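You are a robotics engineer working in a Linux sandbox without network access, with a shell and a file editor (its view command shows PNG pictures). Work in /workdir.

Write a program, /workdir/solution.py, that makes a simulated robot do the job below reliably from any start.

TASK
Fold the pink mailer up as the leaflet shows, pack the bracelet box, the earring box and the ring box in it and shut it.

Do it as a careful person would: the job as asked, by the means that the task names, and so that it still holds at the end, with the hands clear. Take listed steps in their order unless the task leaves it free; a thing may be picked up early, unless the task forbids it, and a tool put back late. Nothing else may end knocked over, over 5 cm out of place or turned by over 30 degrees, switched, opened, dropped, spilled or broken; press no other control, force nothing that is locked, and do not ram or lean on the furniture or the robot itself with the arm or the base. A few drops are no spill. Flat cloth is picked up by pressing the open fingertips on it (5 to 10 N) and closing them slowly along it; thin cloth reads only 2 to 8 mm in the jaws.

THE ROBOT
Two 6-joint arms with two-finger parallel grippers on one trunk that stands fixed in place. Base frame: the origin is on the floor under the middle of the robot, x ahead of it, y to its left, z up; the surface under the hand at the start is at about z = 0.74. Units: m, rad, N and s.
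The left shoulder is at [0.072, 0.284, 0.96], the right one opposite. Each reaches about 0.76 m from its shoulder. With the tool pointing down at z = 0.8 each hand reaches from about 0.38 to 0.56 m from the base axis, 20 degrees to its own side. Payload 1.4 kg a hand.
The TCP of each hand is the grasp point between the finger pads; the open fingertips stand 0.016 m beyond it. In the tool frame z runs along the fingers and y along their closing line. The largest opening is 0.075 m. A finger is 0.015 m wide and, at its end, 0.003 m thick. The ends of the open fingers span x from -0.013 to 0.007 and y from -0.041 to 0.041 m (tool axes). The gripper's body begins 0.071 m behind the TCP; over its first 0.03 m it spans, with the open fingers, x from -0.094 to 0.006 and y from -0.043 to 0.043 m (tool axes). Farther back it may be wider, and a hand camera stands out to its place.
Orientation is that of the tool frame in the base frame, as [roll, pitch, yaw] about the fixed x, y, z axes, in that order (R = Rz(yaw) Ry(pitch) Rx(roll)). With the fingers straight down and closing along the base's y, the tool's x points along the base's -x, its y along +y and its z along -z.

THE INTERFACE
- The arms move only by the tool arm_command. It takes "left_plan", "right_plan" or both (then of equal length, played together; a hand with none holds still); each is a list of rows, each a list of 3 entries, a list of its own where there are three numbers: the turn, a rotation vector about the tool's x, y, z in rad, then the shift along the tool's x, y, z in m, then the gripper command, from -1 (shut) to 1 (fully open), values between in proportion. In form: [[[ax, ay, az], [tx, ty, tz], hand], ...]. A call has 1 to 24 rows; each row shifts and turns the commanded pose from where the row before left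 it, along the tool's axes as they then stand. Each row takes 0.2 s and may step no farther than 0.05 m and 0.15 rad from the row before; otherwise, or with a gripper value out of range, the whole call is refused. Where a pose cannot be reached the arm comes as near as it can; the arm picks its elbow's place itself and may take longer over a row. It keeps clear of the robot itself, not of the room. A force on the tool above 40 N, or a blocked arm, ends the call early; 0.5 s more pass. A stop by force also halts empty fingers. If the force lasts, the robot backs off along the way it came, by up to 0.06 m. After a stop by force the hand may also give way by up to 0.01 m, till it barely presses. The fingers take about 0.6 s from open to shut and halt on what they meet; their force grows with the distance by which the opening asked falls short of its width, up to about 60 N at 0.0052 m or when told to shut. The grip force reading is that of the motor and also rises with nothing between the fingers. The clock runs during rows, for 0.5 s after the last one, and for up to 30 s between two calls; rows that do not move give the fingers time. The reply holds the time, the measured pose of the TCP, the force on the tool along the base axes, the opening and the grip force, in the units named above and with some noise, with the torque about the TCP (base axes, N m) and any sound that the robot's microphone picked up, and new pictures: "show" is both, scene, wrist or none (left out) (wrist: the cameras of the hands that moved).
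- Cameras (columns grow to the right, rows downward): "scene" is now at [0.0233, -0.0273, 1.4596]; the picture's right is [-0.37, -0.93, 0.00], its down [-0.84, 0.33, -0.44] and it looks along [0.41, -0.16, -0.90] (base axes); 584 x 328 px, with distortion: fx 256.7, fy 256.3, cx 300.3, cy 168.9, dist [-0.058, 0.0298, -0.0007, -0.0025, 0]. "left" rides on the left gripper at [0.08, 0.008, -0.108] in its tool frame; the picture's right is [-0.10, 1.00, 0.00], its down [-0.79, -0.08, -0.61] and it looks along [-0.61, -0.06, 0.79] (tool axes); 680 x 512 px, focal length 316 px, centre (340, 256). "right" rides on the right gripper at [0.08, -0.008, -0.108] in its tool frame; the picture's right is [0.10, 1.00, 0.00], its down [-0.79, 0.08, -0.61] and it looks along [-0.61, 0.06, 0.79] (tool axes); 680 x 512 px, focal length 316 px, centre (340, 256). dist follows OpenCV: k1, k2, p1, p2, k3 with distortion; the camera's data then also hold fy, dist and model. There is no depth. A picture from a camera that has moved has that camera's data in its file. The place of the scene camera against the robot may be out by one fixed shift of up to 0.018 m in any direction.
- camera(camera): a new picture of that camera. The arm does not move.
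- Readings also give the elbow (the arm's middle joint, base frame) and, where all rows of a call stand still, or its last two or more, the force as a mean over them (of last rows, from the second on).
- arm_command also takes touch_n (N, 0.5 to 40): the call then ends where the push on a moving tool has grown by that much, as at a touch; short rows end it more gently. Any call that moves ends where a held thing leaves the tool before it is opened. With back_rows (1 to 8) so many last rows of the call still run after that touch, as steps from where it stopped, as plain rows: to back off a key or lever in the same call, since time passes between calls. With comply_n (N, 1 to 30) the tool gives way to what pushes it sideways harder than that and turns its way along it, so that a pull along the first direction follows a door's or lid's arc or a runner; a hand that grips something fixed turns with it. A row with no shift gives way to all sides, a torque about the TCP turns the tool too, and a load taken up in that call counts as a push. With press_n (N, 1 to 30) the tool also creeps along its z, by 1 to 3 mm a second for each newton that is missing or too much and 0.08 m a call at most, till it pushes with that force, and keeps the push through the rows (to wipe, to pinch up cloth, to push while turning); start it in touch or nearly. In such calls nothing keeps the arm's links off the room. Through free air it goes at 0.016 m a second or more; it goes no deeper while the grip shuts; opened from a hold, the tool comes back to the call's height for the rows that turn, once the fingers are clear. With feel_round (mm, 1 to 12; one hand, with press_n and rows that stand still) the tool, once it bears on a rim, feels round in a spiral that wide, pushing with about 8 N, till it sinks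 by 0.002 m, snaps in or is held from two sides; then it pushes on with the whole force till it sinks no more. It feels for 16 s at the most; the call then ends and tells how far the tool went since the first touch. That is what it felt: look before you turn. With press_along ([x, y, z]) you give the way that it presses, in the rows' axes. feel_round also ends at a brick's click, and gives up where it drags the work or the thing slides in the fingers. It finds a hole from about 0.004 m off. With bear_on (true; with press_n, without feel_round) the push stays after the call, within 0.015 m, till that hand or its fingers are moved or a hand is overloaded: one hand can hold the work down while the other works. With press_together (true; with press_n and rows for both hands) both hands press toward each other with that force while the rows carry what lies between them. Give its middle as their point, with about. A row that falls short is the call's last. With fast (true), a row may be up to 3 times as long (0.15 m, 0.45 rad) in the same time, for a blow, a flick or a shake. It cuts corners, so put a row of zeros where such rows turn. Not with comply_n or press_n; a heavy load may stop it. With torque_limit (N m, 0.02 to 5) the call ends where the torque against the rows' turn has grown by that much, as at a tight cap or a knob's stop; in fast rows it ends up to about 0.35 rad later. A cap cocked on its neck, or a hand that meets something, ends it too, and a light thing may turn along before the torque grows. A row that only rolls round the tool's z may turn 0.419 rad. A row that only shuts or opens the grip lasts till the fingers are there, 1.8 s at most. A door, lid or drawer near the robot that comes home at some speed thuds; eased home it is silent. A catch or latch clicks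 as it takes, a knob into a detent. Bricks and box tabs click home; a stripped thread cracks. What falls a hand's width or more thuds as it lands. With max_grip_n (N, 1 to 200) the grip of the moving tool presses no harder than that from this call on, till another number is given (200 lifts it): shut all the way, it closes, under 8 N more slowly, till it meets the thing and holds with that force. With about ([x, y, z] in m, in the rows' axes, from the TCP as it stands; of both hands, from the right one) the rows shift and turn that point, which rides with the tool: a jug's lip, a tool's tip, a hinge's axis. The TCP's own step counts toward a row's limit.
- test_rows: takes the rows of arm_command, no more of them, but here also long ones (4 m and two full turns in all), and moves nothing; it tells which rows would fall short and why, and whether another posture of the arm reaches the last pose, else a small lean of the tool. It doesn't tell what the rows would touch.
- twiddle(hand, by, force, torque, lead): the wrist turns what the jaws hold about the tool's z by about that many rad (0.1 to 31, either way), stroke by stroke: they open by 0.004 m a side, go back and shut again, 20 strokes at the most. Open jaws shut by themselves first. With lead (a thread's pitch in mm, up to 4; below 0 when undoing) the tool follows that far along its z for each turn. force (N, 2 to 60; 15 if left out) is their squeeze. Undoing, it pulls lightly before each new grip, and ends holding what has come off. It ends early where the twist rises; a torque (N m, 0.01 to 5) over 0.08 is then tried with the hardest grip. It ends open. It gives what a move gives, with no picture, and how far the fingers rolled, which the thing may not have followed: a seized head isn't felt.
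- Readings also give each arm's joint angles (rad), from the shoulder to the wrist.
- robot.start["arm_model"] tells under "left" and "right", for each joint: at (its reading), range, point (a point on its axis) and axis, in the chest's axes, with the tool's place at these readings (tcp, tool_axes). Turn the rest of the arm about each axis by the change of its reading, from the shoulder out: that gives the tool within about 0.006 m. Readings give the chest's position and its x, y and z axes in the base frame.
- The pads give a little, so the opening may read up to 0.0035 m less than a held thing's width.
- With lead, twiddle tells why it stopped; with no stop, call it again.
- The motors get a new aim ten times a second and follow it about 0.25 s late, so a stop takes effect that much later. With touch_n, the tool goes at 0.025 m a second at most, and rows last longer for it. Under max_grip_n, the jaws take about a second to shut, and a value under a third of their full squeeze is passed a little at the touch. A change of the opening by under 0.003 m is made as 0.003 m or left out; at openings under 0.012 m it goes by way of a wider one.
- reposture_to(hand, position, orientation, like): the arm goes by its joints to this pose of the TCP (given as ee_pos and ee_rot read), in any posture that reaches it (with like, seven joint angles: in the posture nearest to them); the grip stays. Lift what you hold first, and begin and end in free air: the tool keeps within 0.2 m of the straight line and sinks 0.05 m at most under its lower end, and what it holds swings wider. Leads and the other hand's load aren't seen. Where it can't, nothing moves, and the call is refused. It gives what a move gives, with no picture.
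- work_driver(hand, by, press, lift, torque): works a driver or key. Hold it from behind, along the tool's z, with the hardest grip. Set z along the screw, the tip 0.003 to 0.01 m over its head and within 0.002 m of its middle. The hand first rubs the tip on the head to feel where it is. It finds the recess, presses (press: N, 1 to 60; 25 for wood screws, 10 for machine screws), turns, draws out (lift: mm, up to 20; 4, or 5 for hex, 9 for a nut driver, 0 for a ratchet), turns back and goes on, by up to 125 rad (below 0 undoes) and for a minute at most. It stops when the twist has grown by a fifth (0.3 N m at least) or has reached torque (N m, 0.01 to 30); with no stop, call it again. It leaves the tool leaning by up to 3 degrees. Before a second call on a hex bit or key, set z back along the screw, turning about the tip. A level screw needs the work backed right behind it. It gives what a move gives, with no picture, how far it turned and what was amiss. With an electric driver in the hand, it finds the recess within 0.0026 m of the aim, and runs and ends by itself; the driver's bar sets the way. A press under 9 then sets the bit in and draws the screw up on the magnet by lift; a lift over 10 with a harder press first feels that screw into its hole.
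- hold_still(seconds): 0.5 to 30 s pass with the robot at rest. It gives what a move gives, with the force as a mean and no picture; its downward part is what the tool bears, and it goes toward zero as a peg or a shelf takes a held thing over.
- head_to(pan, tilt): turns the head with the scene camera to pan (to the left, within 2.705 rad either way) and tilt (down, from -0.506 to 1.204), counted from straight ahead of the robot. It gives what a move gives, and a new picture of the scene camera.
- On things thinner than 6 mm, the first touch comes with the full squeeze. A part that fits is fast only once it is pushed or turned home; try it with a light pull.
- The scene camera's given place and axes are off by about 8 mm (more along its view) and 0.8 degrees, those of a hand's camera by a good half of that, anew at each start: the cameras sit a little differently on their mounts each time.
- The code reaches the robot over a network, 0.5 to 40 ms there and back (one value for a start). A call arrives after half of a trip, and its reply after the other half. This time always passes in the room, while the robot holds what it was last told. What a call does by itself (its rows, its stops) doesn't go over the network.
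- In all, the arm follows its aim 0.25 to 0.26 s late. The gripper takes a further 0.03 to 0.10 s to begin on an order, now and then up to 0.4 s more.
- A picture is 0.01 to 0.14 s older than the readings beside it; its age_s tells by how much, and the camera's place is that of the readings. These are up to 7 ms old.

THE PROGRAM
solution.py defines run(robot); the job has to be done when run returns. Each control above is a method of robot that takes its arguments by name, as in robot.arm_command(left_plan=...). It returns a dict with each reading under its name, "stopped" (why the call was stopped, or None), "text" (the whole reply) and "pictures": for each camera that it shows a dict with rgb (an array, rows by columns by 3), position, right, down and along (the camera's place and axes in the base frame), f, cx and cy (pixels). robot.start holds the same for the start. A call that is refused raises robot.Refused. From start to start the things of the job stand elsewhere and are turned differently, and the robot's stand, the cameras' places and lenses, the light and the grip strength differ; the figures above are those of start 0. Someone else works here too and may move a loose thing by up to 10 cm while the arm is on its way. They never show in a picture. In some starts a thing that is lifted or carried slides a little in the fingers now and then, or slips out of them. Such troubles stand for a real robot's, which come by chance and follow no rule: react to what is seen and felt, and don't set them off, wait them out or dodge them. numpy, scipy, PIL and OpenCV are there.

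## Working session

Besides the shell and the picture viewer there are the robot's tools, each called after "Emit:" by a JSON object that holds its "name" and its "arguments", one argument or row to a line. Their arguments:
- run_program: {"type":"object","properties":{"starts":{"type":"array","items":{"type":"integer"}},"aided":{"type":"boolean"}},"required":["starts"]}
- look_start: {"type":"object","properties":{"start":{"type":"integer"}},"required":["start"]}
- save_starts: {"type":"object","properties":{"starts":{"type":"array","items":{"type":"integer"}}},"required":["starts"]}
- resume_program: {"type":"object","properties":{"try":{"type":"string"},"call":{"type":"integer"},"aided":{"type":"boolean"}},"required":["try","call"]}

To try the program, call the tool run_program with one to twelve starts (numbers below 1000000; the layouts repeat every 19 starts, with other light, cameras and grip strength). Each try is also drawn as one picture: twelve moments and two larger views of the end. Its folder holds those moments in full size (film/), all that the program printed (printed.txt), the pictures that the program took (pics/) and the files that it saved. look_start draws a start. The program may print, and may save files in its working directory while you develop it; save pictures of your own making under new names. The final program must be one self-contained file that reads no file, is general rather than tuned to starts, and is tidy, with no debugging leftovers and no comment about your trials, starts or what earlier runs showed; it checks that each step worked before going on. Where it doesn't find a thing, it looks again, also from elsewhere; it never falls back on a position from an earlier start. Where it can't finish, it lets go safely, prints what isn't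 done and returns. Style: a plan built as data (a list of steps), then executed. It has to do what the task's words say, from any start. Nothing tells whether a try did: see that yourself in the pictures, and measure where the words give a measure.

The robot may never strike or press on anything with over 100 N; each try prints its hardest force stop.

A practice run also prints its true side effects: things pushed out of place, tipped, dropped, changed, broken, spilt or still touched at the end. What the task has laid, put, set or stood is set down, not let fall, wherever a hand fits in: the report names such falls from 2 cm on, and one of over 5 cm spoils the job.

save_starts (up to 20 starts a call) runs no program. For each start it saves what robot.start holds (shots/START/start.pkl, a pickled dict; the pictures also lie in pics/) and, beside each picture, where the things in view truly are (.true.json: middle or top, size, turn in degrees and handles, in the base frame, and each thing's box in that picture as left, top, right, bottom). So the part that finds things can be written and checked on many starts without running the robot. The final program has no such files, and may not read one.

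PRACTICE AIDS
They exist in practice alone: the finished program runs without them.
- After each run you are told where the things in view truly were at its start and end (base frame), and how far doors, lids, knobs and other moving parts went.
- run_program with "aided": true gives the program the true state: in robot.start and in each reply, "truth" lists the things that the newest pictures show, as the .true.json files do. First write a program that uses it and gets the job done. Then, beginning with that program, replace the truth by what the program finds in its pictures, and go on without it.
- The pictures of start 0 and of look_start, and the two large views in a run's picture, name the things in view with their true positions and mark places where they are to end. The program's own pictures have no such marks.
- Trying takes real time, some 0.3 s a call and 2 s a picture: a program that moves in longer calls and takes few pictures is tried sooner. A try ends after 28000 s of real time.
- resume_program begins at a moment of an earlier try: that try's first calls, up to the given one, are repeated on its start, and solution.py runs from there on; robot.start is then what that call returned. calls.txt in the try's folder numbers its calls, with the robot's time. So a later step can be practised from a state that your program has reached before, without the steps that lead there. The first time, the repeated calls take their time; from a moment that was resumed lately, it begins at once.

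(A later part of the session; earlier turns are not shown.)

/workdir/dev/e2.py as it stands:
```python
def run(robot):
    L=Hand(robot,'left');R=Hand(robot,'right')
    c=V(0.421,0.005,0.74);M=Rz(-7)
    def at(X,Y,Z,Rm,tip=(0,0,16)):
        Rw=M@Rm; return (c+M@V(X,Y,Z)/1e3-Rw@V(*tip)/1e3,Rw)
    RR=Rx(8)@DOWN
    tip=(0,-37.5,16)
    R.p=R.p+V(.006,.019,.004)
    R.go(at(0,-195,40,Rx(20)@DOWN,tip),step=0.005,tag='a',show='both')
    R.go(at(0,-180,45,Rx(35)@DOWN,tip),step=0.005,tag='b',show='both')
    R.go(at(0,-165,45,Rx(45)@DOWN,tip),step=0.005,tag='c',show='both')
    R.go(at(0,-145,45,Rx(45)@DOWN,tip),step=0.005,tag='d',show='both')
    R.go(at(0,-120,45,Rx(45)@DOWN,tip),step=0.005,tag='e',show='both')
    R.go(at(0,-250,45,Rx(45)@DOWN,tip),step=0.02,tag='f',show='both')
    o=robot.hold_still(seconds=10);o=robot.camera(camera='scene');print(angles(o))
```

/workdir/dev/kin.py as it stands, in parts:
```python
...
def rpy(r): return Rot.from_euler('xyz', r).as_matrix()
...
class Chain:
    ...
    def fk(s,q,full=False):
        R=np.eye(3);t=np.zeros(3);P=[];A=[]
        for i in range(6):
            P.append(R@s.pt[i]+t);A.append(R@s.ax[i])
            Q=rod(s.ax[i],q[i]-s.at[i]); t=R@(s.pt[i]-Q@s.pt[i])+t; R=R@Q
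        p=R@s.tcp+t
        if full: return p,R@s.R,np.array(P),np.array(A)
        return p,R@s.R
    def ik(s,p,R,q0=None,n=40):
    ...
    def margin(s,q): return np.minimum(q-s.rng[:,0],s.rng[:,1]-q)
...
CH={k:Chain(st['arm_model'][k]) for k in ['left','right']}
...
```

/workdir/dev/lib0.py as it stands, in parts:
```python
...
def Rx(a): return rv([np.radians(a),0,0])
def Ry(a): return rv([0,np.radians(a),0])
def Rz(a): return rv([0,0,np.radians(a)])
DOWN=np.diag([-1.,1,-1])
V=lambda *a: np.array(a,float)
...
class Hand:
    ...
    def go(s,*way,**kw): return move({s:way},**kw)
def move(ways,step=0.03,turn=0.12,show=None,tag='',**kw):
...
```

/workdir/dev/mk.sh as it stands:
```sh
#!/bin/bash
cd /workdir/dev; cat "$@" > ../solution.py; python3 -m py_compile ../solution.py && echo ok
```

View /tmp/a.png

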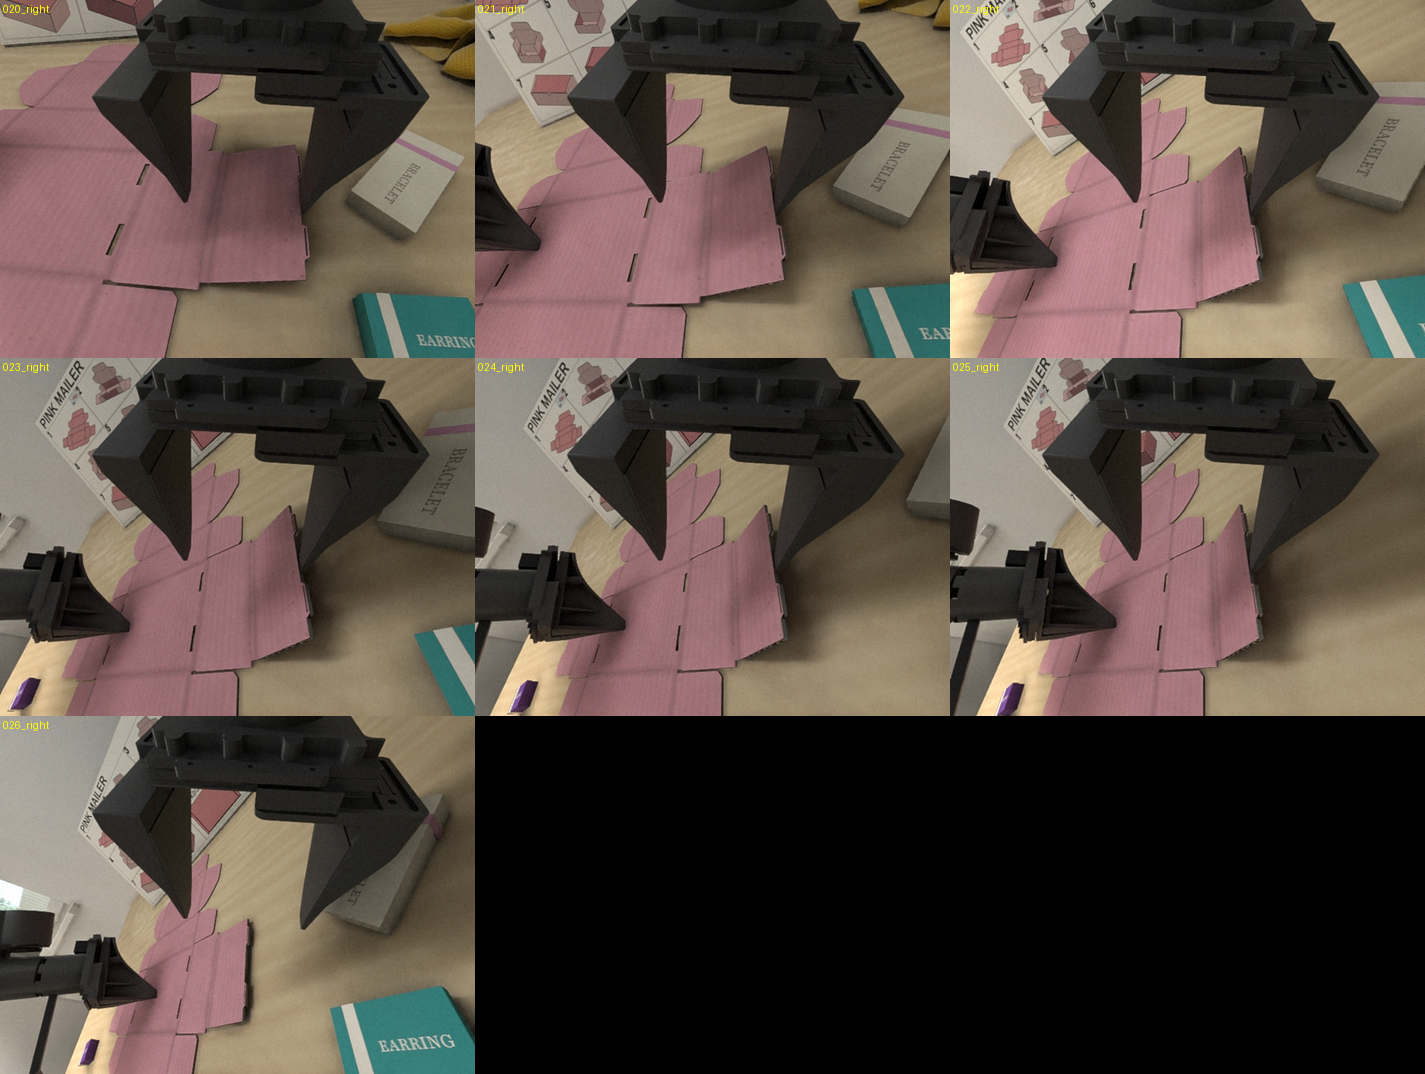

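```bash
cd /workdir/dev; cat > vis0.py <<'E'
import numpy as np, cv2, json, glob, pickle
from scipy.spatial.transform import Rotation as Rot
from scipy.optimize import least_squares
from scipy.ndimage import map_coordinates
np.set_printoptions(precision=2,suppress=True,linewidth=200)
def rv(v): return Rot.from_rotvec(v).as_matrix()
def load(path):
    d=json.load(open(path+'.json')); d={k:(np.array(v) if isinstance(v,list) else v) for k,v in d.items()}
    d['rgb']=cv2.imread(path+'.png')[...,::-1].copy(); return d
def pinkness(rgb):
    x=np.log(cv2.GaussianBlur(rgb.astype(np.float32),(0,0),0.6)+6)
    return x[...,0]+x[...,2]-2*x[...,1]
def campose(p):
    R=Rot.from_matrix(np.c_[p['right'],p['down'],p['along']]).as_matrix()
    return R,np.array(p['position'])*1e3
def project(p,R,t,P):
    c=(P-t)@R; z=np.maximum(c[:,2],1); x=c[:,0]/z;y=c[:,1]/z
    if p.get('dist') is not None:
        k1,k2,p1,p2,k3=p['dist']; r=np.minimum(x*x+y*y,3); s=1+k1*r+k2*r*r+k3*r**3
        x,y=x*s+2*p1*x*y+p2*(r+2*x*x),y*s+p1*(r+2*y*y)+2*p2*x*y
    return np.c_[p['f']*x+p['cx']-.5,p.get('fy',p['f'])*y+p['cy']-.5]
HALF=[(-116.5,12),(-116.5,89.8),(-112,120),(-98,142.5),(-62,142.5),None,(-56.6,144),(-56.6,154.3),None,(-52.5,155),(-49,218),(-38,218),None,(-19,218),(19,218),None,(38,218),(49,218),(52.5,155),None,(56.6,154.3),(56.6,144),None,(62,142.5),(98,142.5),(112,120),(115,95),None,(121,95),(127,108),(138,120),(152,130),(166,135),(199,135),(221,83),None,(230,78),(263,78),(272,75.5),(278.5,69),(281,60),(281,0)]
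def samples(half,step=4):
    P=[];T=[];I=[]
    for i,(a,b) in enumerate(zip(half,half[1:])):
        if a is None or b is None: continue
        a=np.array(a,float);b=np.array(b,float);L=np.linalg.norm(b-a);n=max(1,int(L/step))
        for s in (np.arange(n)+.5)/n:
            for m in (1,-1):
                q=a+(b-a)*s; d=(b-a)/L
                P.append([q[0],m*q[1],3]);T.append([-d[1],m*d[0],0]);I.append((i,s,m))
    return np.array(P),np.array(T),I   # T: outward normal
def measure(p,feat,R,t,P,N,win):
    u=project(p,R,t,P); tang=np.cross(N,[0,0,1.]); d=project(p,R,t,P+tang)-u; n=np.c_[d[:,1],-d[:,0]]; n/=np.linalg.norm(n,axis=1)[:,None]+1e-9
    n*=np.sign(((project(p,R,t,P+N)-u)*n).sum(1))[:,None]
    k=np.arange(-win-8,win+9); S=u[:,None]+k[None,:,None]*n[:,None]
    pk,lum=[map_coordinates(f,[S[...,1],S[...,0]],order=1,cval=np.nan) for f in feat]
    idx=np.arange(8,8+2*win+1)
    mean=lambda a,lo,hi: sum(a[:,idx+j] for j in range(lo,hi+1))/(hi-lo+1)
    inn=mean(pk,-4,-2); out=mean(pk,5,8); li=mean(lum,-4,-2); lo=mean(lum,5,8)
    g=(mean(pk,-2,-1)-mean(pk,1,2))
    ok=(inn>0.2)&(inn-out>0.25)&(lo>0.6*li)
    sc=np.where(ok,g,-1)-0.002*np.abs(k[idx]); j=sc.argmax(1); r=np.arange(len(j))
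    good=(sc[r,j]>0.08)&(j>0)&(j<2*win)
    jm=np.clip(j,1,2*win-1); a,b,c=g[r,jm-1],g[r,jm],g[r,jm+1]
    off=k[idx][j]+np.clip(np.nan_to_num(0.5*(a-c)/(a-2*b+c-1e-9)),-.7,.7)
    return good,u+off[:,None]*n,n
def features(p):
    pk=pinkness(p['rgb']); lum=cv2.GaussianBlur(p['rgb'].astype(np.float32).mean(2),(0,0),0.6)
    return pk,lum
def fit(p,R,t,P,N,wins=(40,30,20,12,6,4,3,3)):
    feat=features(p)
    for w in wins:
        good,U,n=measure(p,feat,R,t,P,N,w)
        if good.sum()<20: return None
        Pg,U,n=P[good],U[good],n[good]
        res=lambda x: np.r_[((project(p,rv(x[:3])@R,t+x[3:],Pg)-U)*n).sum(1),x[:3]*w*2,x[3:]*w*0.02]
        s=least_squares(res,np.zeros(6),loss='cauchy',f_scale=max(.5,w/5),x_scale=[.01]*3+[3]*3,max_nfev=15)
        R=rv(s.x[:3])@R;t=t+s.x[3:]
    r=s.fun[:-6]
    return R,t,good,U,n,r
def mailer_frame(c,yaw):
    return rv([0,0,np.radians(yaw+90)]),np.array([c[0]*1e3,c[1]*1e3,740])
def draw(p,R,t,P,U=None):
    im=cv2.resize(p['rgb'][...,::-1],None,fx=2,fy=2,interpolation=cv2.INTER_CUBIC)
    for u in project(p,R,t,P):
        if abs(u).max()<2000: cv2.circle(im,(int(u[0]*2+1),int(u[1]*2+1)),1,(255,0,0),-1)
    if U is not None:
        for u in U: cv2.circle(im,(int(u[0]*2+1),int(u[1]*2+1)),1,(0,255,0),-1)
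    return im
E
cat > ba.py <<'E'
from vis0 import *
import vis0
views=[]
P,N,I=samples(HALF)
for s in range(19):
    d={}
    for c in ['scene','left','right']:
        for t in json.load(open(f'/workdir/shots/{s}/pics/000_{c}.true.json'))['things']: d[t['name']]=t
    M,c=mailer_frame(d['pink mailer']['centre'],d['pink mailer']['yaw'])
    views.append((f'/workdir/shots/{s}/pics/000_left',M,c))
M,c=mailer_frame([0.262,-0.155],-84)
views+=[(f'/workdir/runs/003_start14/pics/{n}_right',M,c) for n in ['010','011','012','013','015']]
obs=[]
for f,M,c in views:
    p=load(f);R,t=campose(p);R0,t0=M.T@R,M.T@(t-c)
    o=fit(p,R0,t0,P,N)
    if o is None: print(f,'fail');continue
    R,t,good,U,n,r=o
    print(f[9:],good.sum(),'med %.2f'%np.median(abs(r)),'rot',np.degrees(Rot.from_matrix(R@R0.T).as_rotvec()),'dt',t-t0)
    obs.append([p,R,t])
pickle.dump(obs,open('/tmp/obs.pkl','wb'))
cv2.imwrite('/tmp/a.png',draw(*obs[8],P))
E
python3 ba.py
```

```text
shots/0/pics/000_left 224 med 0.51 rot [ 1.45  0.92 -1.62] dt [1.5  4.24 0.67]
shots/1/pics/000_left 257 med 0.55 rot [3.04 1.76 1.82] dt [ 5.51  1.26 -3.26]
shots/2/pics/000_left 295 med 0.30 rot [ 1.12 -3.71 -1.21] dt [-0.78  3.99 -3.39]
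shots/3/pics/000_left 292 med 0.38 rot [-4.3  -3.66  6.89] dt [-24.96 -12.56  -8.57]
shots/4/pics/000_left 246 med 0.38 rot [ 0.15 -2.57 -1.28] dt [ 1.09 -5.77 -7.93]
shots/5/pics/000_left 211 med 0.39 rot [-0.93  1.85  3.8 ] dt [  0.93  -5.41 -13.19]
shots/6/pics/000_left 259 med 0.36 rot [2.8  3.59 3.4 ] dt [11.67  3.76 -1.19]
shots/7/pics/000_left 203 med 0.42 rot [-0.75 -1.89 -2.09] dt [ -6.09  15.14 -15.96]
shots/8/pics/000_left 210 med 0.52 rot [ 0.14 -0.99  1.65] dt [ -1.18   5.53 -11.01]
shots/9/pics/000_left 268 med 0.37 rot [-1.15 -2.15 -0.06] dt [-8.6   3.84 -4.22]
shots/10/pics/000_left 289 med 0.36 rot [0.98 0.05 1.41] dt [ 0.1  -0.27 -3.17]
shots/11/pics/000_left 268 med 0.41 rot [-0.47  1.96 -2.16] dt [ 0.15  9.33 -3.63]
shots/12/pics/000_left 270 med 0.35 rot [ 1.26 -0.39 -3.42] dt [ 6.78 11.51 -6.34]
shots/13/pics/000_left 283 med 0.49 rot [3.93 1.25 1.54] dt [ 1.67 -6.22 -1.72]
shots/14/pics/000_left 186 med 0.24 rot [ 1.14  0.58 -0.6 ] dt [ 6.43  5.48 -5.72]
shots/15/pics/000_left 257 med 0.40 rot [-2.32 -0.89 -2.48] dt [-4.23  1.24 -8.7 ]
shots/16/pics/000_left 201 med 0.29 rot [ 1.4  -1.07 -0.41] dt [ -2.26   0.74 -10.03]
shots/17/pics/000_left 226 med 0.41 rot [-0.08  1.98  1.74] dt [3.91 6.11 1.92]
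shots/18/pics/000_left 237 med 0.50 rot [1.48 1.09 0.52] dt [10.17  1.87 -3.24]
runs/003_start14/pics/010_right 179 med 0.30 rot [ 2.31 -3.49  4.46] dt [-10.54   0.63  -4.62]
runs/003_start14/pics/011_right 146 med 0.36 rot [ 3.45 -3.13  4.75] dt [-8.72 -7.29 -4.14]
runs/003_start14/pics/012_right 143 med 0.37 rot [ 2.97 -3.51  4.44] dt [-8.71 -7.42 -4.31]
runs/003_start14/pics/013_right 168 med 0.38 rot [ 4.25 -4.28  5.04] dt [ -8.23 -14.39 -11.72]
runs/003_start14/pics/015_right 116 med 0.34 rot [ 3.39 -2.95  4.75] dt [-7.41 -1.66 -9.7 ]
```

```bash
cd /workdir/dev; cat > ba2.py <<'E'
from vis0 import *
obs=pickle.load(open('/tmp/obs.pkl','rb'))
half=[None if h is None else np.array(h,float) for h in HALF]
feats=[features(o[0]) for o in obs]
# crease lines: (axis, value, lo, hi)
CR=[(0,-56.6,-85,85),(0,56.6,-85,85),(0,117.5,-75,75),(0,227.4,-70,70)]+[(1,s*v,lo,hi) for s in(1,-1) for v,lo,hi in[(89.8,-110,-62),(89.8,62,110),(81.7,125,215)]]
def creases(p,feat,R,t):
    out=[]
    for ci,(ax,v,lo,hi) in enumerate(CR):
        for a in np.arange(lo,hi-20,22):
            s=np.arange(a,a+22,1.);k=np.arange(-6,6.01,.25)
            P=np.zeros((len(s),len(k),3));P[...,2]=3;P[...,ax]=v+k;P[...,1-ax]=s[:,None]
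            u=project(p,R,t,P.reshape(-1,3))
            pk,l=[map_coordinates(f,[u[:,1],u[:,0]],order=1,cval=np.nan).reshape(len(s),-1) for f in feat]
            if not (pk>0.25).all() or l.min()<0.7*l.max(): continue
            m=l.mean(0); m=m-np.linspace(m[:4].mean(),m[-4:].mean(),len(k)); w=np.maximum(-m-0.4*(-m).max(),0)
            if (-m).max()<3: continue
            c=np.zeros(3);c[2]=3;c[1-ax]=s.mean();c[ax]=v+(w*k).sum()/w.sum(); out.append((ci,c))
    return out
for it in range(12):
    P,N,I=samples(half,3)
    A=[];B=[];cr=[]
    for o,feat in zip(obs,feats):
        p,R,t=o
        good,U,n=measure(p,feat,R,t,P,N,4)
        cs=creases(p,feat,R,t)
        Pc=[];Uc=[];Nc=[]
        for ci,c in cs:
            ax=CR[ci][0];q=c.copy();q[ax]=CR[ci][1];e=np.eye(3)[1-ax]
            u=project(p,R,t,np.array([c,c+e]));d=u[1]-u[0];d/=np.linalg.norm(d)
            Pc.append(q);Uc.append(u[0]);Nc.append([d[1],-d[0]]);cr.append((ci,c[ax]-q[ax]))
        Pg=np.r_[P[good],np.repeat(Pc,3,0)];U2=np.r_[U[good],np.repeat(Uc,3,0)];n2=np.r_[n[good],np.repeat(Nc,3,0)]
        s=least_squares(lambda x:((project(p,rv(x[:3])@R,t+x[3:],Pg)-U2)*n2).sum(1),np.zeros(6),loss='cauchy',f_scale=.7,x_scale=[.01]*3+[3]*3)
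        o[1]=R=rv(s.x[:3])@R;o[2]=t=t+s.x[3:]
        r=s.fun[:good.sum()]; sc=((project(p,R,t,P[good]+N[good])-project(p,R,t,P[good]))*n[good]).sum(1)
        facing=((t-P[good])*N[good]).sum(1)>0
        for k,ri,si,fa in zip(np.where(good)[0],r,sc,facing):
            i,f,m=I[k];row=np.zeros(2*len(half)+2);nn=N[k,:2]*[1,m]
            row[2*i:2*i+2]=(1-f)*nn*si;row[2*i+2:2*i+4]=f*nn*si;row[-1-int(fa)]=1
            w=1/np.sqrt(1+(ri/.8)**2);A.append(row*w);B.append(-ri*w)
    A=np.array(A);B=np.array(B);x=np.linalg.solve(A.T@A+2*np.eye(A.shape[1]),A.T@B)
    for i,h in enumerate(half):
        if h is not None: h+=x[2*i:2*i+2]
print('bias px',x[-2:],'rms',np.median(abs(B-A@x)));print([None if h is None else tuple(h.round(1).tolist()) for h in half])
cr=np.array(cr);print([round(np.median(cr[cr[:,0]==i,1]),2) for i in range(len(CR))])
S=3;X,Y=np.meshgrid(np.arange(295,-130,-1/S),np.arange(235,-15,-1/S),indexing='ij');acc=0;W=0
for (p,R,t),(pk,lum) in zip(obs,feats):
  for m in(1,-1):
    u=project(p,R,t,np.c_[X.ravel(),m*Y.ravel(),3+0*X.ravel()]).reshape(*X.shape,2).astype('f4')
    im=cv2.remap(p['rgb'].astype('f4'),u[...,0],u[...,1],cv2.INTER_CUBIC)
    l=cv2.blur(im.mean(2),(25,25)); ok=cv2.erode((cv2.blur(im.mean(2),(15,15))>0.45*np.median(lum[pk>.3])).astype('u1'),np.ones((25,25)))
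    w=ok*(100/np.sqrt((X-t[0])**2+(m*Y-t[1])**2+t[2]**2))**8
    acc=acc+w[...,None]*im/(l[...,None]+5);W=W+w
im=np.clip((acc/(W[...,None]+1e-12)-0.45)*220,0,255).astype('u1')[...,::-1].copy()
for h in half:
    if h is not None: cv2.circle(im,(int((235-h[1])*S),int((295-h[0])*S)),2,(255,0,0),-1)
for x in range(-120,300,20): cv2.putText(im,'-%d'%x if 0 else '_%d'%x,(0,(295-x)*3),0,0.4,(0,0,0))
for y in range(0,240,20): cv2.putText(im,'|%d'%y,((235-y)*3,12),0,0.4,(0,0,0))
cv2.imwrite('/tmp/a.png',im);pickle.dump(obs,open('/tmp/obs2.pkl','wb'))
E
python3 ba2.py
```

```text
bias px [0.05 0.02] rms 0.10065700423091099
[(-116.9, 12.0), (-116.8, 81.0), (-112.3, 117.7), (-98.8, 141.5), (-62.0, 141.5), None, (-58.0, 144.0), (-57.7, 154.3), None, (-53.9, 155.1), (-50.7, 218.2), (-38.1, 219.8), None, (-19.0, 218.8), (19.0, 218.9), None, (38.1, 220.0), (50.6, 218.2), (53.6, 155.1), None, (57.4, 154.3), (57.8, 144.0), None, (62.0, 141.4), (99.0, 141.5), (113.1, 116.7), (114.4, 94.9), None, (122.2, 94.4), (129.3, 105.7), (140.4, 116.5), (153.6, 126.1), (165.8, 133.2), (201.6, 133.3), (219.7, 82.5), None, (230.0, 77.1), (261.3, 76.9), (270.6, 73.6), (277.1, 67.7), (281.1, 58.6), (281.1, -0.0)]
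[np.float64(0.61), np.float64(-0.01), np.float64(-0.44), np.float64(-0.96), np.float64(-0.1), np.float64(-0.39), np.float64(-0.39), np.float64(0.49), np.float64(1.01), np.float64(0.29)]
```

View /tmp/a.png

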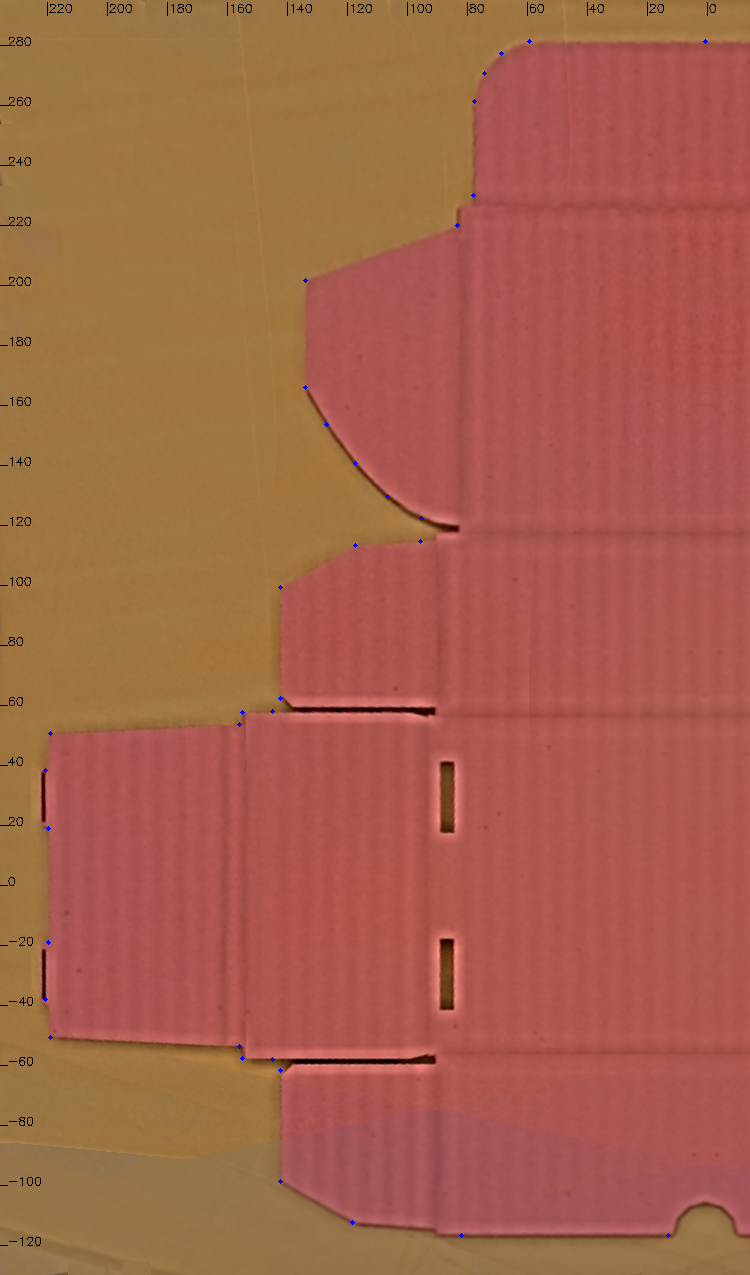

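```bash
cd /workdir/dev; sed -i '/^HALF=/c\HALF=[(-116.8,12),(-116.8,89),None,(-114.4,95),(-112.5,117.3),(-98.9,141.5),(-62,141.5),None,(-57.6,144),(-57.6,154),None,(-53.7,156),(-50.7,218.5),None,(-49,218.8),(-41,218.8),None,(-17,218.8),(17,218.8),None,(41,218.8),(49,218.8),None,(50.7,218.5),(53.7,156),None,(57.6,154),(57.6,144),None,(62,141.5),(98.9,141.5),(112.7,117.3),(114.4,95),None,(122.2,94.4),(129.3,105.7),(140.4,116.5),(153.6,126.1),(165.8,133.2),(201.6,133.3),(219.7,82.5),None,(230,77),(261.3,77),(270.6,73.6),(277.1,67.7),(281.1,58.6),(281.1,0)]' vis0.py
python3 - <<'E'
from kin import *
import sys; sys.path.insert(0,'.')
from vis0 import *
rng=np.random.default_rng(0)
P,N,I=samples(HALF); c=V=np.array([367,15,740.]); 
Rc={'left':np.array([[-0.10,1,0],[-.79,-.08,-.61],[-.61,-.06,.79]]).T,'right':np.array([[0.10,1,0],[-.79,.08,-.61],[-.61,.06,.79]]).T}
out={}
for side,sg in(('left',1),('right',-1)):
    L=[];ch=CH[side];qp=None
    while len(L)<22:
        p=np.array([rng.uniform(.27,.52),sg*rng.uniform(-.08,.22),rng.uniform(.82,.93)])
        R=Ry(rng.uniform(-40,20))@Rx(-sg*rng.uniform(-20,50))@Rz(rng.uniform(-110,110))@DOWN
        q,e=ch.ik(p,R)
        if e>1e-4 or ch.margin(q).min()<.15: continue
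        t=(p+R@[.08,0,-.108])*1e3
        if t[2]<830 or t[0]<200: continue
        u=project(dict(f=316,cx=340,cy=256),R@Rc[side],t,P+c)
        vis=(u[:,0]>0)&(u[:,0]<680)&(u[:,1]>0)&(u[:,1]<512)&((u[:,1]<230)|(abs(u[:,0]-340)>250))
        if vis.sum()<130: continue
        if L:
            ok=True;qq=qp;p0,r0=L[-1];R0=rv(r0);a=Rot.from_matrix(R0.T@R).as_rotvec()
            for s in np.linspace(0,1,8):
                qq,e=ch.ik(np.array(p0)*(1-s)+p*s,R0@rv(a*s),qq); ok&=e<1e-4 and ch.margin(qq).min()>.1
            if not ok: continue
        qp=q;L.append((p.round(4).tolist(),Rot.from_matrix(R).as_rotvec().round(4).tolist()))
    out[side]=L
open('e3.py','w').write('POSES='+repr(out)+'''
def run(robot):
    L=Hand(robot,'left');R=Hand(robot,'right')
    move({L:[(V(.25,.4,1.0),DOWN)],R:[(V(.25,-.4,1.0),DOWN)]},show='both')
    import io,contextlib
    with contextlib.redirect_stdout(io.StringIO()):
      for h,sg in((L,1),(R,-1)):
        h.go((V(.35,sg*.15,.95),DOWN))
        for p,r in POSES[h.side]:
            h.go((p,rv(r)),(None,),show='wrist',step=0.04,turn=0.14)
        h.go((V(.35,sg*.15,.95),DOWN))
        for g in(.3,-.4,-1,1): h.go((None,None,g),(None,),(None,),show='wrist')
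        h.go((V(.25,sg*.4,1.0),DOWN))
''')
E
./mk.sh lib0.py e3.py
```

```text
ok
```

Emit:
{"name": "run_program", "arguments": {
  "starts": [6,9,7],
  "aided": true
}}

```text
start 6: the program ran to its end; ended at 143 s after 59 calls; force stops 0; side effects: none; picture: runs/007_start6/film.png
truly, at the start (base frame, m): pink mailer middle [0.369, -0.006, 0.741], turned -73.0 degrees; bracelet box middle [0.476, -0.264, 0.749], turned -158.0 degrees; pink mailer inside top [0.372, -0.005, 0.743], turned -73.0 degrees; earring box middle [0.371, -0.292, 0.749], turned -89.0 degrees; ring box middle [0.453, 0.357, 0.75], turned -104.0 degrees; pink mailer left wall top middle [0.322, 0.144, 0.741], turned to 0.0 degrees (shut 90.0, open 0.0); pink mailer left outer wall middle [0.332, 0.112, 0.741], turned to -0.0 degrees (shut 90.0, open 0.0); pink mailer left inner wall middle [0.312, 0.176, 0.741], turned to 0.0 degrees (shut 90.0, open 0.0); pink mailer left front ear middle [0.253, 0.078, 0.741], turned to -0.0 degrees (shut 90.0, open 0.0); pink mailer left back ear middle [0.416, 0.129, 0.741], turned to 0.0 degrees (shut 90.0, open 0.0); pink mailer right front ear middle [0.321, -0.142, 0.741], turned to -0.0 degrees (shut 90.0, open 0.0); pink mailer right inner wall middle [0.426, -0.189, 0.741], turned to 0.0 degrees (shut 90.0, open 0.0); pink mailer right wall top middle [0.416, -0.157, 0.741], turned to 0.0 degrees (shut 90.0, open 0.0); pink mailer right outer wall middle [0.406, -0.125, 0.741], turned to -0.0 degrees (shut 90.0, open 0.0); pink mailer front wall middle [0.286, -0.032, 0.741], turned to 0.0 degrees (shut 90.0, open 0.0); pink mailer back wall middle [0.452, 0.019, 0.741], turned to -0.0 degrees (shut 90.0, open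 0.0)
truly, at the end (base frame, m): pink mailer middle [0.369, -0.006, 0.741], turned -73.0 degrees; bracelet box middle [0.476, -0.264, 0.749], turned -158.0 degrees; pink mailer inside top [0.372, -0.005, 0.743], turned -73.0 degrees; earring box middle [0.371, -0.292, 0.749], turned -89.0 degrees; ring box middle [0.453, 0.357, 0.75], turned -104.0 degrees; pink mailer left inner wall middle [0.312, 0.176, 0.741], turned to 0.0 degrees (shut 90.0, open 0.0); pink mailer left wall top middle [0.322, 0.144, 0.741], turned to 0.0 degrees (shut 90.0, open 0.0); pink mailer right front ear middle [0.321, -0.142, 0.741], turned to -0.0 degrees (shut 90.0, open 0.0); pink mailer right inner wall middle [0.426, -0.189, 0.741], turned to 0.0 degrees (shut 90.0, open 0.0); pink mailer left outer wall middle [0.332, 0.112, 0.741], turned to -0.0 degrees (shut 90.0, open 0.0); pink mailer right wall top middle [0.416, -0.157, 0.741], turned to 0.0 degrees (shut 90.0, open 0.0); pink mailer left back ear middle [0.416, 0.129, 0.741], turned to 0.0 degrees (shut 90.0, open 0.0); pink mailer left front ear middle [0.253, 0.078, 0.741], turned to -0.0 degrees (shut 90.0, open 0.0); pink mailer right outer wall middle [0.406, -0.125, 0.741], turned to -0.0 degrees (shut 90.0, open 0.0); pink mailer left lid wing middle [0.503, 0.145, 0.741], turned to 0.0 degrees (shut 90.0, open 0.0)
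truly, parts that move: pink mailer left wall top turns from 90 (shut) to 0 (open) degrees: 0 at the start, 0 to 0 on the way, 0 at the end; pink mailer left outer wall turns from 90 (shut) to 0 (open) degrees: -0 at the start, -0 to -0 on the way, -0 at the end; pink mailer left inner wall turns from 90 (shut) to 0 (open) degrees: 0 at the start, 0 to 0 on the way, 0 at the end; pink mailer left front ear turns from 90 (shut) to 0 (open) degrees: -0 at the start, -0 to -0 on the way, -0 at the end; pink mailer left back ear turns from 90 (shut) to 0 (open) degrees: 0 at the start, 0 to 0 on the way, 0 at the end; pink mailer right front ear turns from 90 (shut) to 0 (open) degrees: -0 at the start, -0 to -0 on the way, -0 at the end; pink mailer right inner wall turns from 90 (shut) to 0 (open) degrees: 0 at the start, 0 to 0 on the way, 0 at the end; pink mailer right wall top turns from 90 (shut) to 0 (open) degrees: 0 at the start, 0 to 0 on the way, 0 at the end
 1          t2.6 l at [0.2478 0.4009 1.0001] err(mm) [-2.2  0.9  0.1] rot(deg) [0.2 0.  0.1] F [-2.4, -1.3, -1.7] w 75.1
 1          t2.6 r at [ 0.2499 -0.4003  0.9995] err(mm) [-0.1 -0.3 -0.5] rot(deg) [-0.1 -0.1 -0.2] F [2.5, -2.3, 2.2] w 75.1
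        M[0.369, -0.006, 0.741] -73 t0

start 9: the program ran to its end; ended at 146 s after 59 calls; force stops 0; side effects: none; picture: runs/007_start9/film.png
truly, at the start (base frame, m): pink mailer middle [0.367, 0.022, 0.741], turned -59.0 degrees; bracelet box middle [0.43, -0.265, 0.749], turned -113.0 degrees; pink mailer inside top [0.37, 0.024, 0.743], turned -59.0 degrees; earring box middle [0.299, -0.292, 0.749], turned -76.0 degrees; ring box middle [0.409, 0.324, 0.75], turned -74.0 degrees; pink mailer right front ear middle [0.352, -0.12, 0.741], turned to -0.0 degrees (shut 90.0, open 0.0); pink mailer left outer wall middle [0.304, 0.129, 0.741], turned to -0.0 degrees (shut 90.0, open 0.0); pink mailer left wall top middle [0.286, 0.158, 0.741], turned to 0.0 degrees (shut 90.0, open 0.0); pink mailer left inner wall middle [0.269, 0.186, 0.741], turned to 0.0 degrees (shut 90.0, open 0.0); pink mailer left back ear middle [0.382, 0.165, 0.741], turned to 0.0 degrees (shut 90.0, open 0.0); pink mailer left front ear middle [0.235, 0.077, 0.741], turned to -0.0 degrees (shut 90.0, open 0.0); pink mailer right inner wall middle [0.465, -0.142, 0.741], turned to 0.0 degrees (shut 90.0, open 0.0); pink mailer right wall top middle [0.448, -0.114, 0.741], turned to 0.0 degrees (shut 90.0, open 0.0); pink mailer right outer wall middle [0.43, -0.085, 0.741], turned to -0.0 degrees (shut 90.0, open 0.0); pink mailer back wall middle [0.442, 0.067, 0.741], turned to -0.0 degrees (shut 90.0, open 0.0); pink mailer front wall middle [0.293, -0.022, 0.741], turned to 0.0 degrees (shut 90.0, open 0.0)
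truly, at the end (base frame, m): pink mailer middle [0.367, 0.022, 0.741], turned -59.0 degrees; bracelet box middle [0.43, -0.265, 0.749], turned -113.0 degrees; pink mailer inside top [0.37, 0.024, 0.743], turned -59.0 degrees; earring box middle [0.299, -0.292, 0.749], turned -76.0 degrees; ring box middle [0.409, 0.324, 0.75], turned -74.0 degrees; pink mailer left inner wall middle [0.269, 0.186, 0.741], turned to 0.0 degrees (shut 90.0, open 0.0); pink mailer left wall top middle [0.286, 0.158, 0.741], turned to 0.0 degrees (shut 90.0, open 0.0); pink mailer left back ear middle [0.382, 0.165, 0.741], turned to 0.0 degrees (shut 90.0, open 0.0); pink mailer left outer wall middle [0.304, 0.129, 0.741], turned to -0.0 degrees (shut 90.0, open 0.0); pink mailer left lid wing middle [0.462, 0.2, 0.741], turned to 0.0 degrees (shut 90.0, open 0.0); pink mailer right front ear middle [0.352, -0.12, 0.741], turned to -0.0 degrees (shut 90.0, open 0.0); pink mailer left front ear middle [0.235, 0.077, 0.741], turned to -0.0 degrees (shut 90.0, open 0.0); pink mailer right inner wall middle [0.465, -0.142, 0.741], turned to 0.0 degrees (shut 90.0, open 0.0); pink mailer right wall top middle [0.448, -0.114, 0.741], turned to 0.0 degrees (shut 90.0, open 0.0); pink mailer right outer wall middle [0.43, -0.085, 0.741], turned to -0.0 degrees (shut 90.0, open 0.0); polishing cloth middle [0.618, -0.475, 0.758], its own corners [[0.526, -0.42, 0.751], [0.524, -0.488, 0.747], [0.695, -0.509, 0.741], [0.71, -0.409, 0.742]], 27% lying open
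truly, parts that move: pink mailer right front ear turns from 90 (shut) to 0 (open) degrees: -0 at the start, -0 to -0 on the way, -0 at the end; pink mailer left outer wall turns from 90 (shut) to 0 (open) degrees: -0 at the start, -0 to -0 on the way, -0 at the end; pink mailer left wall top turns from 90 (shut) to 0 (open) degrees: 0 at the start, 0 to 0 on the way, 0 at the end; pink mailer left inner wall turns from 90 (shut) to 0 (open) degrees: 0 at the start, 0 to 0 on the way, 0 at the end; pink mailer left back ear turns from 90 (shut) to 0 (open) degrees: 0 at the start, 0 to 0 on the way, 0 at the end; pink mailer left front ear turns from 90 (shut) to 0 (open) degrees: -0 at the start, -0 to -0 on the way, -0 at the end; pink mailer right inner wall turns from 90 (shut) to 0 (open) degrees: 0 at the start, 0 to 0 on the way, 0 at the end; pink mailer right wall top turns from 90 (shut) to 0 (open) degrees: 0 at the start, 0 to 0 on the way, 0 at the end
 1          t2.6 l at [0.2499 0.4015 1.0004] err(mm) [-0.1  1.5  0.4] rot(deg) [ 0.5 -0.3  0.2] F [-4.0, -1.9, -2.7] w 75.0
 1          t2.6 r at [ 0.2498 -0.4013  1.0008] err(mm) [-0.2 -1.3  0.8] rot(deg) [-0.1 -0.1 -0.3] F [-0.8, -0.3, -3.0] w 75.0
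        M[0.367, 0.022, 0.741] -59 t0

start 7: the program ran to its end; ended at 144 s after 59 calls; force stops 0; side effects: none; picture: runs/007_start7/film.png
truly, at the start (base frame, m): pink mailer middle [0.356, 0.071, 0.741], turned -107.0 degrees; bracelet box middle [0.373, -0.239, 0.749], turned -77.0 degrees; pink mailer inside top [0.359, 0.07, 0.743], turned -107.0 degrees; earring box middle [0.296, -0.241, 0.749], turned -101.0 degrees; ring box middle [0.343, 0.393, 0.75], turned -93.0 degrees; pink mailer right inner wall middle [0.299, -0.112, 0.741], turned to 0.0 degrees (shut 90.0, open 0.0); pink mailer left outer wall middle [0.392, 0.189, 0.741], turned to -0.0 degrees (shut 90.0, open 0.0); pink mailer right wall top middle [0.309, -0.08, 0.741], turned to 0.0 degrees (shut 90.0, open 0.0); pink mailer left front ear middle [0.308, 0.206, 0.741], turned to -0.0 degrees (shut 90.0, open 0.0); pink mailer left wall top middle [0.402, 0.222, 0.741], turned to 0.0 degrees (shut 90.0, open 0.0); pink mailer right outer wall middle [0.319, -0.047, 0.741], turned to -0.0 degrees (shut 90.0, open 0.0); pink mailer left inner wall middle [0.412, 0.253, 0.741], turned to 0.0 degrees (shut 90.0, open 0.0); pink mailer right back ear middle [0.403, -0.064, 0.741], turned to 0.0 degrees (shut 90.0, open 0.0); pink mailer front wall middle [0.273, 0.097, 0.741], turned to 0.0 degrees (shut 90.0, open 0.0); pink mailer left back ear middle [0.471, 0.155, 0.741], turned to 0.0 degrees (shut 90.0, open 0.0); pink mailer right front ear middle [0.24, -0.013, 0.741], turned to -0.0 degrees (shut 90.0, open 0.0)
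truly, at the end (base frame, m): pink mailer middle [0.356, 0.071, 0.741], turned -107.0 degrees; bracelet box middle [0.373, -0.239, 0.749], turned -77.0 degrees; pink mailer inside top [0.359, 0.07, 0.743], turned -107.0 degrees; earring box middle [0.296, -0.241, 0.749], turned -101.0 degrees; ring box middle [0.343, 0.393, 0.75], turned -93.0 degrees; pink mailer left front ear middle [0.308, 0.206, 0.741], turned to -0.0 degrees (shut 90.0, open 0.0); pink mailer left inner wall middle [0.412, 0.253, 0.741], turned to 0.0 degrees (shut 90.0, open 0.0); pink mailer left wall top middle [0.402, 0.222, 0.741], turned to 0.0 degrees (shut 90.0, open 0.0); pink mailer left outer wall middle [0.392, 0.189, 0.741], turned to -0.0 degrees (shut 90.0, open 0.0); pink mailer right inner wall middle [0.299, -0.112, 0.741], turned to 0.0 degrees (shut 90.0, open 0.0); polishing cloth middle [0.568, -0.425, 0.758], its own corners [[0.476, -0.37, 0.751], [0.474, -0.438, 0.747], [0.645, -0.459, 0.741], [0.66, -0.359, 0.742]], 27% lying open; pink mailer front wall middle [0.273, 0.097, 0.741], turned to 0.0 degrees (shut 90.0, open 0.0); pink mailer right wall top middle [0.309, -0.08, 0.741], turned to 0.0 degrees (shut 90.0, open 0.0); pink mailer left back ear middle [0.471, 0.155, 0.741], turned to 0.0 degrees (shut 90.0, open 0.0); pink mailer right outer wall middle [0.319, -0.047, 0.741], turned to -0.0 degrees (shut 90.0, open 0.0); pink mailer right back ear middle [0.403, -0.064, 0.741], turned to 0.0 degrees (shut 90.0, open 0.0)
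truly, parts that move: pink mailer right inner wall turns from 90 (shut) to 0 (open) degrees: 0 at the start, 0 to 0 on the way, 0 at the end; pink mailer left outer wall turns from 90 (shut) to 0 (open) degrees: -0 at the start, -0 to -0 on the way, -0 at the end; pink mailer right wall top turns from 90 (shut) to 0 (open) degrees: 0 at the start, 0 to 0 on the way, 0 at the end; pink mailer left front ear turns from 90 (shut) to 0 (open) degrees: -0 at the start, -0 to -0 on the way, -0 at the end; pink mailer left wall top turns from 90 (shut) to 0 (open) degrees: 0 at the start, 0 to 0 on the way, 0 at the end; pink mailer right outer wall turns from 90 (shut) to 0 (open) degrees: -0 at the start, -0 to -0 on the way, -0 at the end; pink mailer left inner wall turns from 90 (shut) to 0 (open) degrees: 0 at the start, 0 to 0 on the way, 0 at the end; pink mailer right back ear turns from 90 (shut) to 0 (open) degrees: 0 at the start, 0 to 0 on the way, 0 at the end
 1          t2.6 l at [0.2501 0.4003 1.0002] err(mm) [0.1 0.3 0.2] rot(deg) [0.3 0.3 0.3] F [-0.2, 0.4, -2.1] w 75.0
 1          t2.6 r at [ 0.2489 -0.3989  1.0008] err(mm) [-1.1  1.1  0.8] rot(deg) [-0.3  0.  -0.3] F [-4.1, 1.9, -2.8] w 75.0
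        M[0.356, 0.071, 0.741] -107 t0
```

```bash
cd /workdir/dev; cat >> vis0.py <<'E'
def runlog(run):
    """log entries with the picture files that belong to them"""
    d=sorted(glob.glob('/workdir/runs/'+run+'*'))[-1]; log=pickle.load(open(d+'/log.pkl','rb'))
    fs=[(f[:-5],json.load(open(f))) for f in sorted(glob.glob(d+'/pics/*.json')) if 'true' not in f]
    used=set()
    for l in log:
        l['files']={}
        for c,m in l['cams'].items():
            for f,j in fs:
                if f not in used and f.endswith(c) and np.allclose(j['position'],m['position'],atol=1e-5) and j.get('age_s')==m.get('age_s'): l['files'][c]=f;used.add(f);break
    return log
def true_mailer(log):
    d={}
    for l in log:
        for t in l.get('truth',[]): d[t['name']]=t
    K={'left inner wall':(0,191.1),'right inner wall':(0,-191.1),'left wall top':(0,157.8),'right wall top':(0,-157.8),'left front ear':(-85.6,114.9),'right front ear':(-85.6,-114.9),'left back ear':(85.6,114.9),'right back ear':(85.6,-114.9),'front wall':(-86.5,0),'back wall':(87.3,0),'lid':(172.9,0),'tuck flap':(254.3,0),'left outer wall':(0,124),'right outer wall':(0,-124)}
    a=np.array([complex(*v) for k,v in K.items() if 'pink mailer '+k in d]);b=np.array([complex(*d['pink mailer '+k]['centre'][:2])*1e3 for k in K if 'pink mailer '+k in d])
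    r=((b-b.mean())*(a-a.mean()).conj()).sum();r/=abs(r);c=b.mean()-r*a.mean()
    return rv([0,0,np.angle(r)]),np.array([c.real,c.imag,740])
E
cat > arm1.py <<'E'
from vis0 import *
from kin import CH,rpy
P,N,I=samples(HALF); D=[]
for run in ['007_start6','007_start9','007_start7']:
    log=runlog(run);M,c=true_mailer(log);prev=None
    for l in log:
        for side in('left','right'):
            if side in l['files'] and l is not log[0]:
                p=load(l['files'][side]);R,t=campose(p);o=fit(p,M.T@R,M.T@(t-c),P,N)
                if o is None or np.median(abs(o[5]))>.4 or o[2].sum()<70: print(run,l['files'][side][-9:],'bad',o and (o[2].sum(),np.median(abs(o[5]))));continue
                k=[0,1,3,4,5,6]
                D.append(dict(run=run,side=side,f=l['files'][side],Rr=R,tr=t,Rt=M@o[0],tt=M@o[1]+c,q=np.array(l[side+'_joint angles'])[k],qp=np.array(prev[side+'_joint angles'])[k],p=np.array(l[side+'_ee_pos'])*1e3,R=rpy(l[side+'_ee_rot']),n=o[2].sum(),w=l[side+'_width'],F=l[side+'_wrist_force']))
        prev=l
pickle.dump(D,open('/tmp/arm.pkl','wb'));print(len(D))
E
python3 arm1.py; cat > arm2.py <<'E'
from vis0 import *
from kin import CH
D=pickle.load(open('/tmp/arm.pkl','rb'))
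MASS=np.array([0,1.2,1.0,.45,.4,.7])
def torque(ch,q):
    p,R,P,A=ch.fk(q,True); com=[P[0],(P[1]+P[2])/2,(P[2]+P[3])/2,(P[3]+P[4])/2,P[5],p+R@[-.04,0,-.1]]
    return np.array([sum(MASS[j]*A[i]@np.cross(com[j]-P[i],[0,0,-9.81]) for j in range(i,6)) for i in range(6)])
for d in D:
    ch=CH[d['side']];p,R,P,A=ch.fk(d['q'],True);d['P']=P*1e3;d['A']=A;d['tau']=torque(ch,d['q']);d['fkerr']=p*1e3-d['p']
    d['J']=np.r_[np.cross(A,d['p']-d['P']).T,A.T]
    # true tool pose if the camera sat as given
    Rt=d['Rt']@d['Rr'].T; pt=d['tt']+Rt@(d['p']-d['tr'])
    d['e']=np.r_[pt-d['p'],Rot.from_matrix(Rt).as_rotvec()]
W=np.array([1,1,1,200,200,200.])
def solve(G,cols,lab):
    A=[];B=[]
    for d in G:
        Z=np.zeros((3,3));m=np.block([[d['R'],Z],[Z,d['R']]])
        A.append(W[:,None]*np.c_[tuple([d['J'],m]+[c(d) for c in cols])]);B.append(W*d['e'])
    A=np.concatenate(A);B=np.concatenate(B);pr=np.r_[[20]*6,[.1]*3,[30]*3,[3]*(A.shape[1]-12)]
    x=np.linalg.solve(A.T@A+np.diag(pr**2*.25),A.T@B);r=(B-A@x).reshape(-1,6)
    print(lab,'rms mm',r[:,:3].std(0),'deg',np.degrees(r[:,3:].std(0)/200),'off',np.degrees(x[:6]),'cam',x[6:9],np.degrees(x[9:12]))
    if cols: print('       ',np.degrees(x[12:]))
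if __name__=='__main__':
  print(np.abs([d['fkerr'] for d in D]).max(0))
  for key in sorted({(d['run'],d['side']) for d in D}):
    G=[d for d in D if (d['run'],d['side'])==key];print(key,len(G),'raw',np.mean([d['e'][:3] for d in G],0),np.std([d['e'][:3] for d in G],0))
    solve(G,[],'offs ')
    solve(G,[lambda d:(d['J']*d['tau'])[:,1:5],lambda d:d['J']*np.sign(d['q']-d['qp']),lambda d:(d['J']*np.tanh(d['tau']/.05))[:,3:]],'all  ')
E
python3 arm2.py
```

```text
156
[0.68 0.7  0.9 ]
('007_start6', 'left') 26 raw [  0.51   8.51 -11.9 ] [4.34 6.47 6.94]
offs  rms mm [3.28 4.59 4.8 ] deg [0.57 0.62 0.18] off [-1.5   2.42 -3.    6.02 -0.14  0.77] cam [-2.44 -0.89  8.26] [ 1.08 -0.19 -1.77]
all   rms mm [2.53 3.89 2.23] deg [0.95 0.56 0.25] off [-1.49  4.71 -6.14  5.65 -0.05  1.23] cam [-0.72 -0.86  7.02] [ 1.01 -0.06 -1.29]
        [-0.2   0.47  0.81 -2.61 -0.16 -0.04 -0.    0.06 -0.24 -0.02  0.    0.14 -0.27]
('007_start6', 'right') 26 raw [ 1.51  0.6  -6.26] [2.07 2.93 2.58]
offs  rms mm [1.41 1.86 1.53] deg [0.21 0.2  0.15] off [ 0.97  0.92 -1.29  1.6   3.16 -1.87] cam [-0.3   2.61  4.18] [0.1  0.23 0.19]
all   rms mm [0.87 1.28 0.95] deg [0.16 0.22 0.2 ] off [ 0.98  1.4  -2.34  1.6   3.16 -1.49] cam [-0.28  2.16  4.54] [ 0.06  0.18 -0.22]
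        [-0.05  0.17  0.76 -0.17 -0.16 -0.07 -0.05 -0.02 -0.06 -0.02 -0.18  0.1  -0.32]
('007_start7', 'left') 26 raw [ 0.93 -0.81 -5.11] [1.1  1.74 1.16]
offs  rms mm [0.95 1.74 0.98] deg [0.26 0.23 0.24] off [ 0.37 -0.05  0.46 -0.52  1.12 -1.28] cam [-0.05 -0.83  3.72] [ 0.11 -0.03 -0.05]
all   rms mm [0.53 1.42 0.82] deg [0.2  0.18 0.21] off [ 0.34 -0.7  -0.22 -0.7   1.13 -1.26] cam [ 0.24 -0.99  5.08] [ 0.14  0.04 -0.06]
        [ 0.05  0.13  0.6  -0.22 -0.   -0.13 -0.09 -0.03 -0.   -0.19  0.07  0.06 -1.15]
('007_start7', 'right') 26 raw [ 4.17 -6.95  0.89] [2.5  3.03 2.62]
offs  rms mm [1.79 2.87 2.08] deg [0.23 0.31 0.15] off [-1.26  1.95 -2.7   3.95 -0.37  4.03] cam [-4.02 -1.59 -1.67] [ 0.16 -0.6   0.47]
all   rms mm [1.06 2.09 1.18] deg [0.3  0.3  0.23] off [-1.25  2.98 -3.98  3.94 -0.3   3.75] cam [-3.83 -1.48 -2.24] [ 0.13 -0.68  0.65]
        [-0.09  0.2   0.88 -0.41 -0.23 -0.12 -0.07 -0.06 -0.03 -0.01 -0.33 -0.06 -0.61]
('007_start9', 'left') 26 raw [-2.49  0.24  2.05] [2.06 2.75 1.34]
offs  rms mm [1.07 1.79 1.35] deg [0.26 0.2  0.19] off [ 0.67 -0.27  0.68 -1.15  1.09 -0.33] cam [ 2.68 -0.89 -4.89] [-0.26 -0.36 -0.36]
all   rms mm [0.76 1.55 1.12] deg [0.19 0.25 0.17] off [ 0.63 -1.26  0.22 -1.27  1.05 -0.3 ] cam [ 2.66 -0.93 -3.21] [-0.24 -0.32 -0.33]
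        [ 0.07  0.1   0.55  0.55  0.02 -0.13 -0.11  0.    0.06 -0.12  0.07  0.   -0.66]
('007_start9', 'right') 26 raw [ 2.39 -2.43 -2.03] [1.39 2.36 1.38]
offs  rms mm [1.18 1.85 1.47] deg [0.19 0.2  0.15] off [-0.37  0.65 -0.63  0.98 -0.18 -0.93] cam [-2.2  -0.81  0.76] [ 0.34 -0.12 -0.66]
all   rms mm [0.77 1.32 0.97] deg [0.17 0.16 0.2 ] off [-0.35  1.03 -1.96  0.99 -0.14 -0.95] cam [-2.28 -0.94  0.86] [ 0.31 -0.15 -0.64]
        [-0.04  0.24  0.59 -0.35 -0.14 -0.09 -0.05 -0.06 -0.05 -0.05 -0.22  0.07 -0.11]
```

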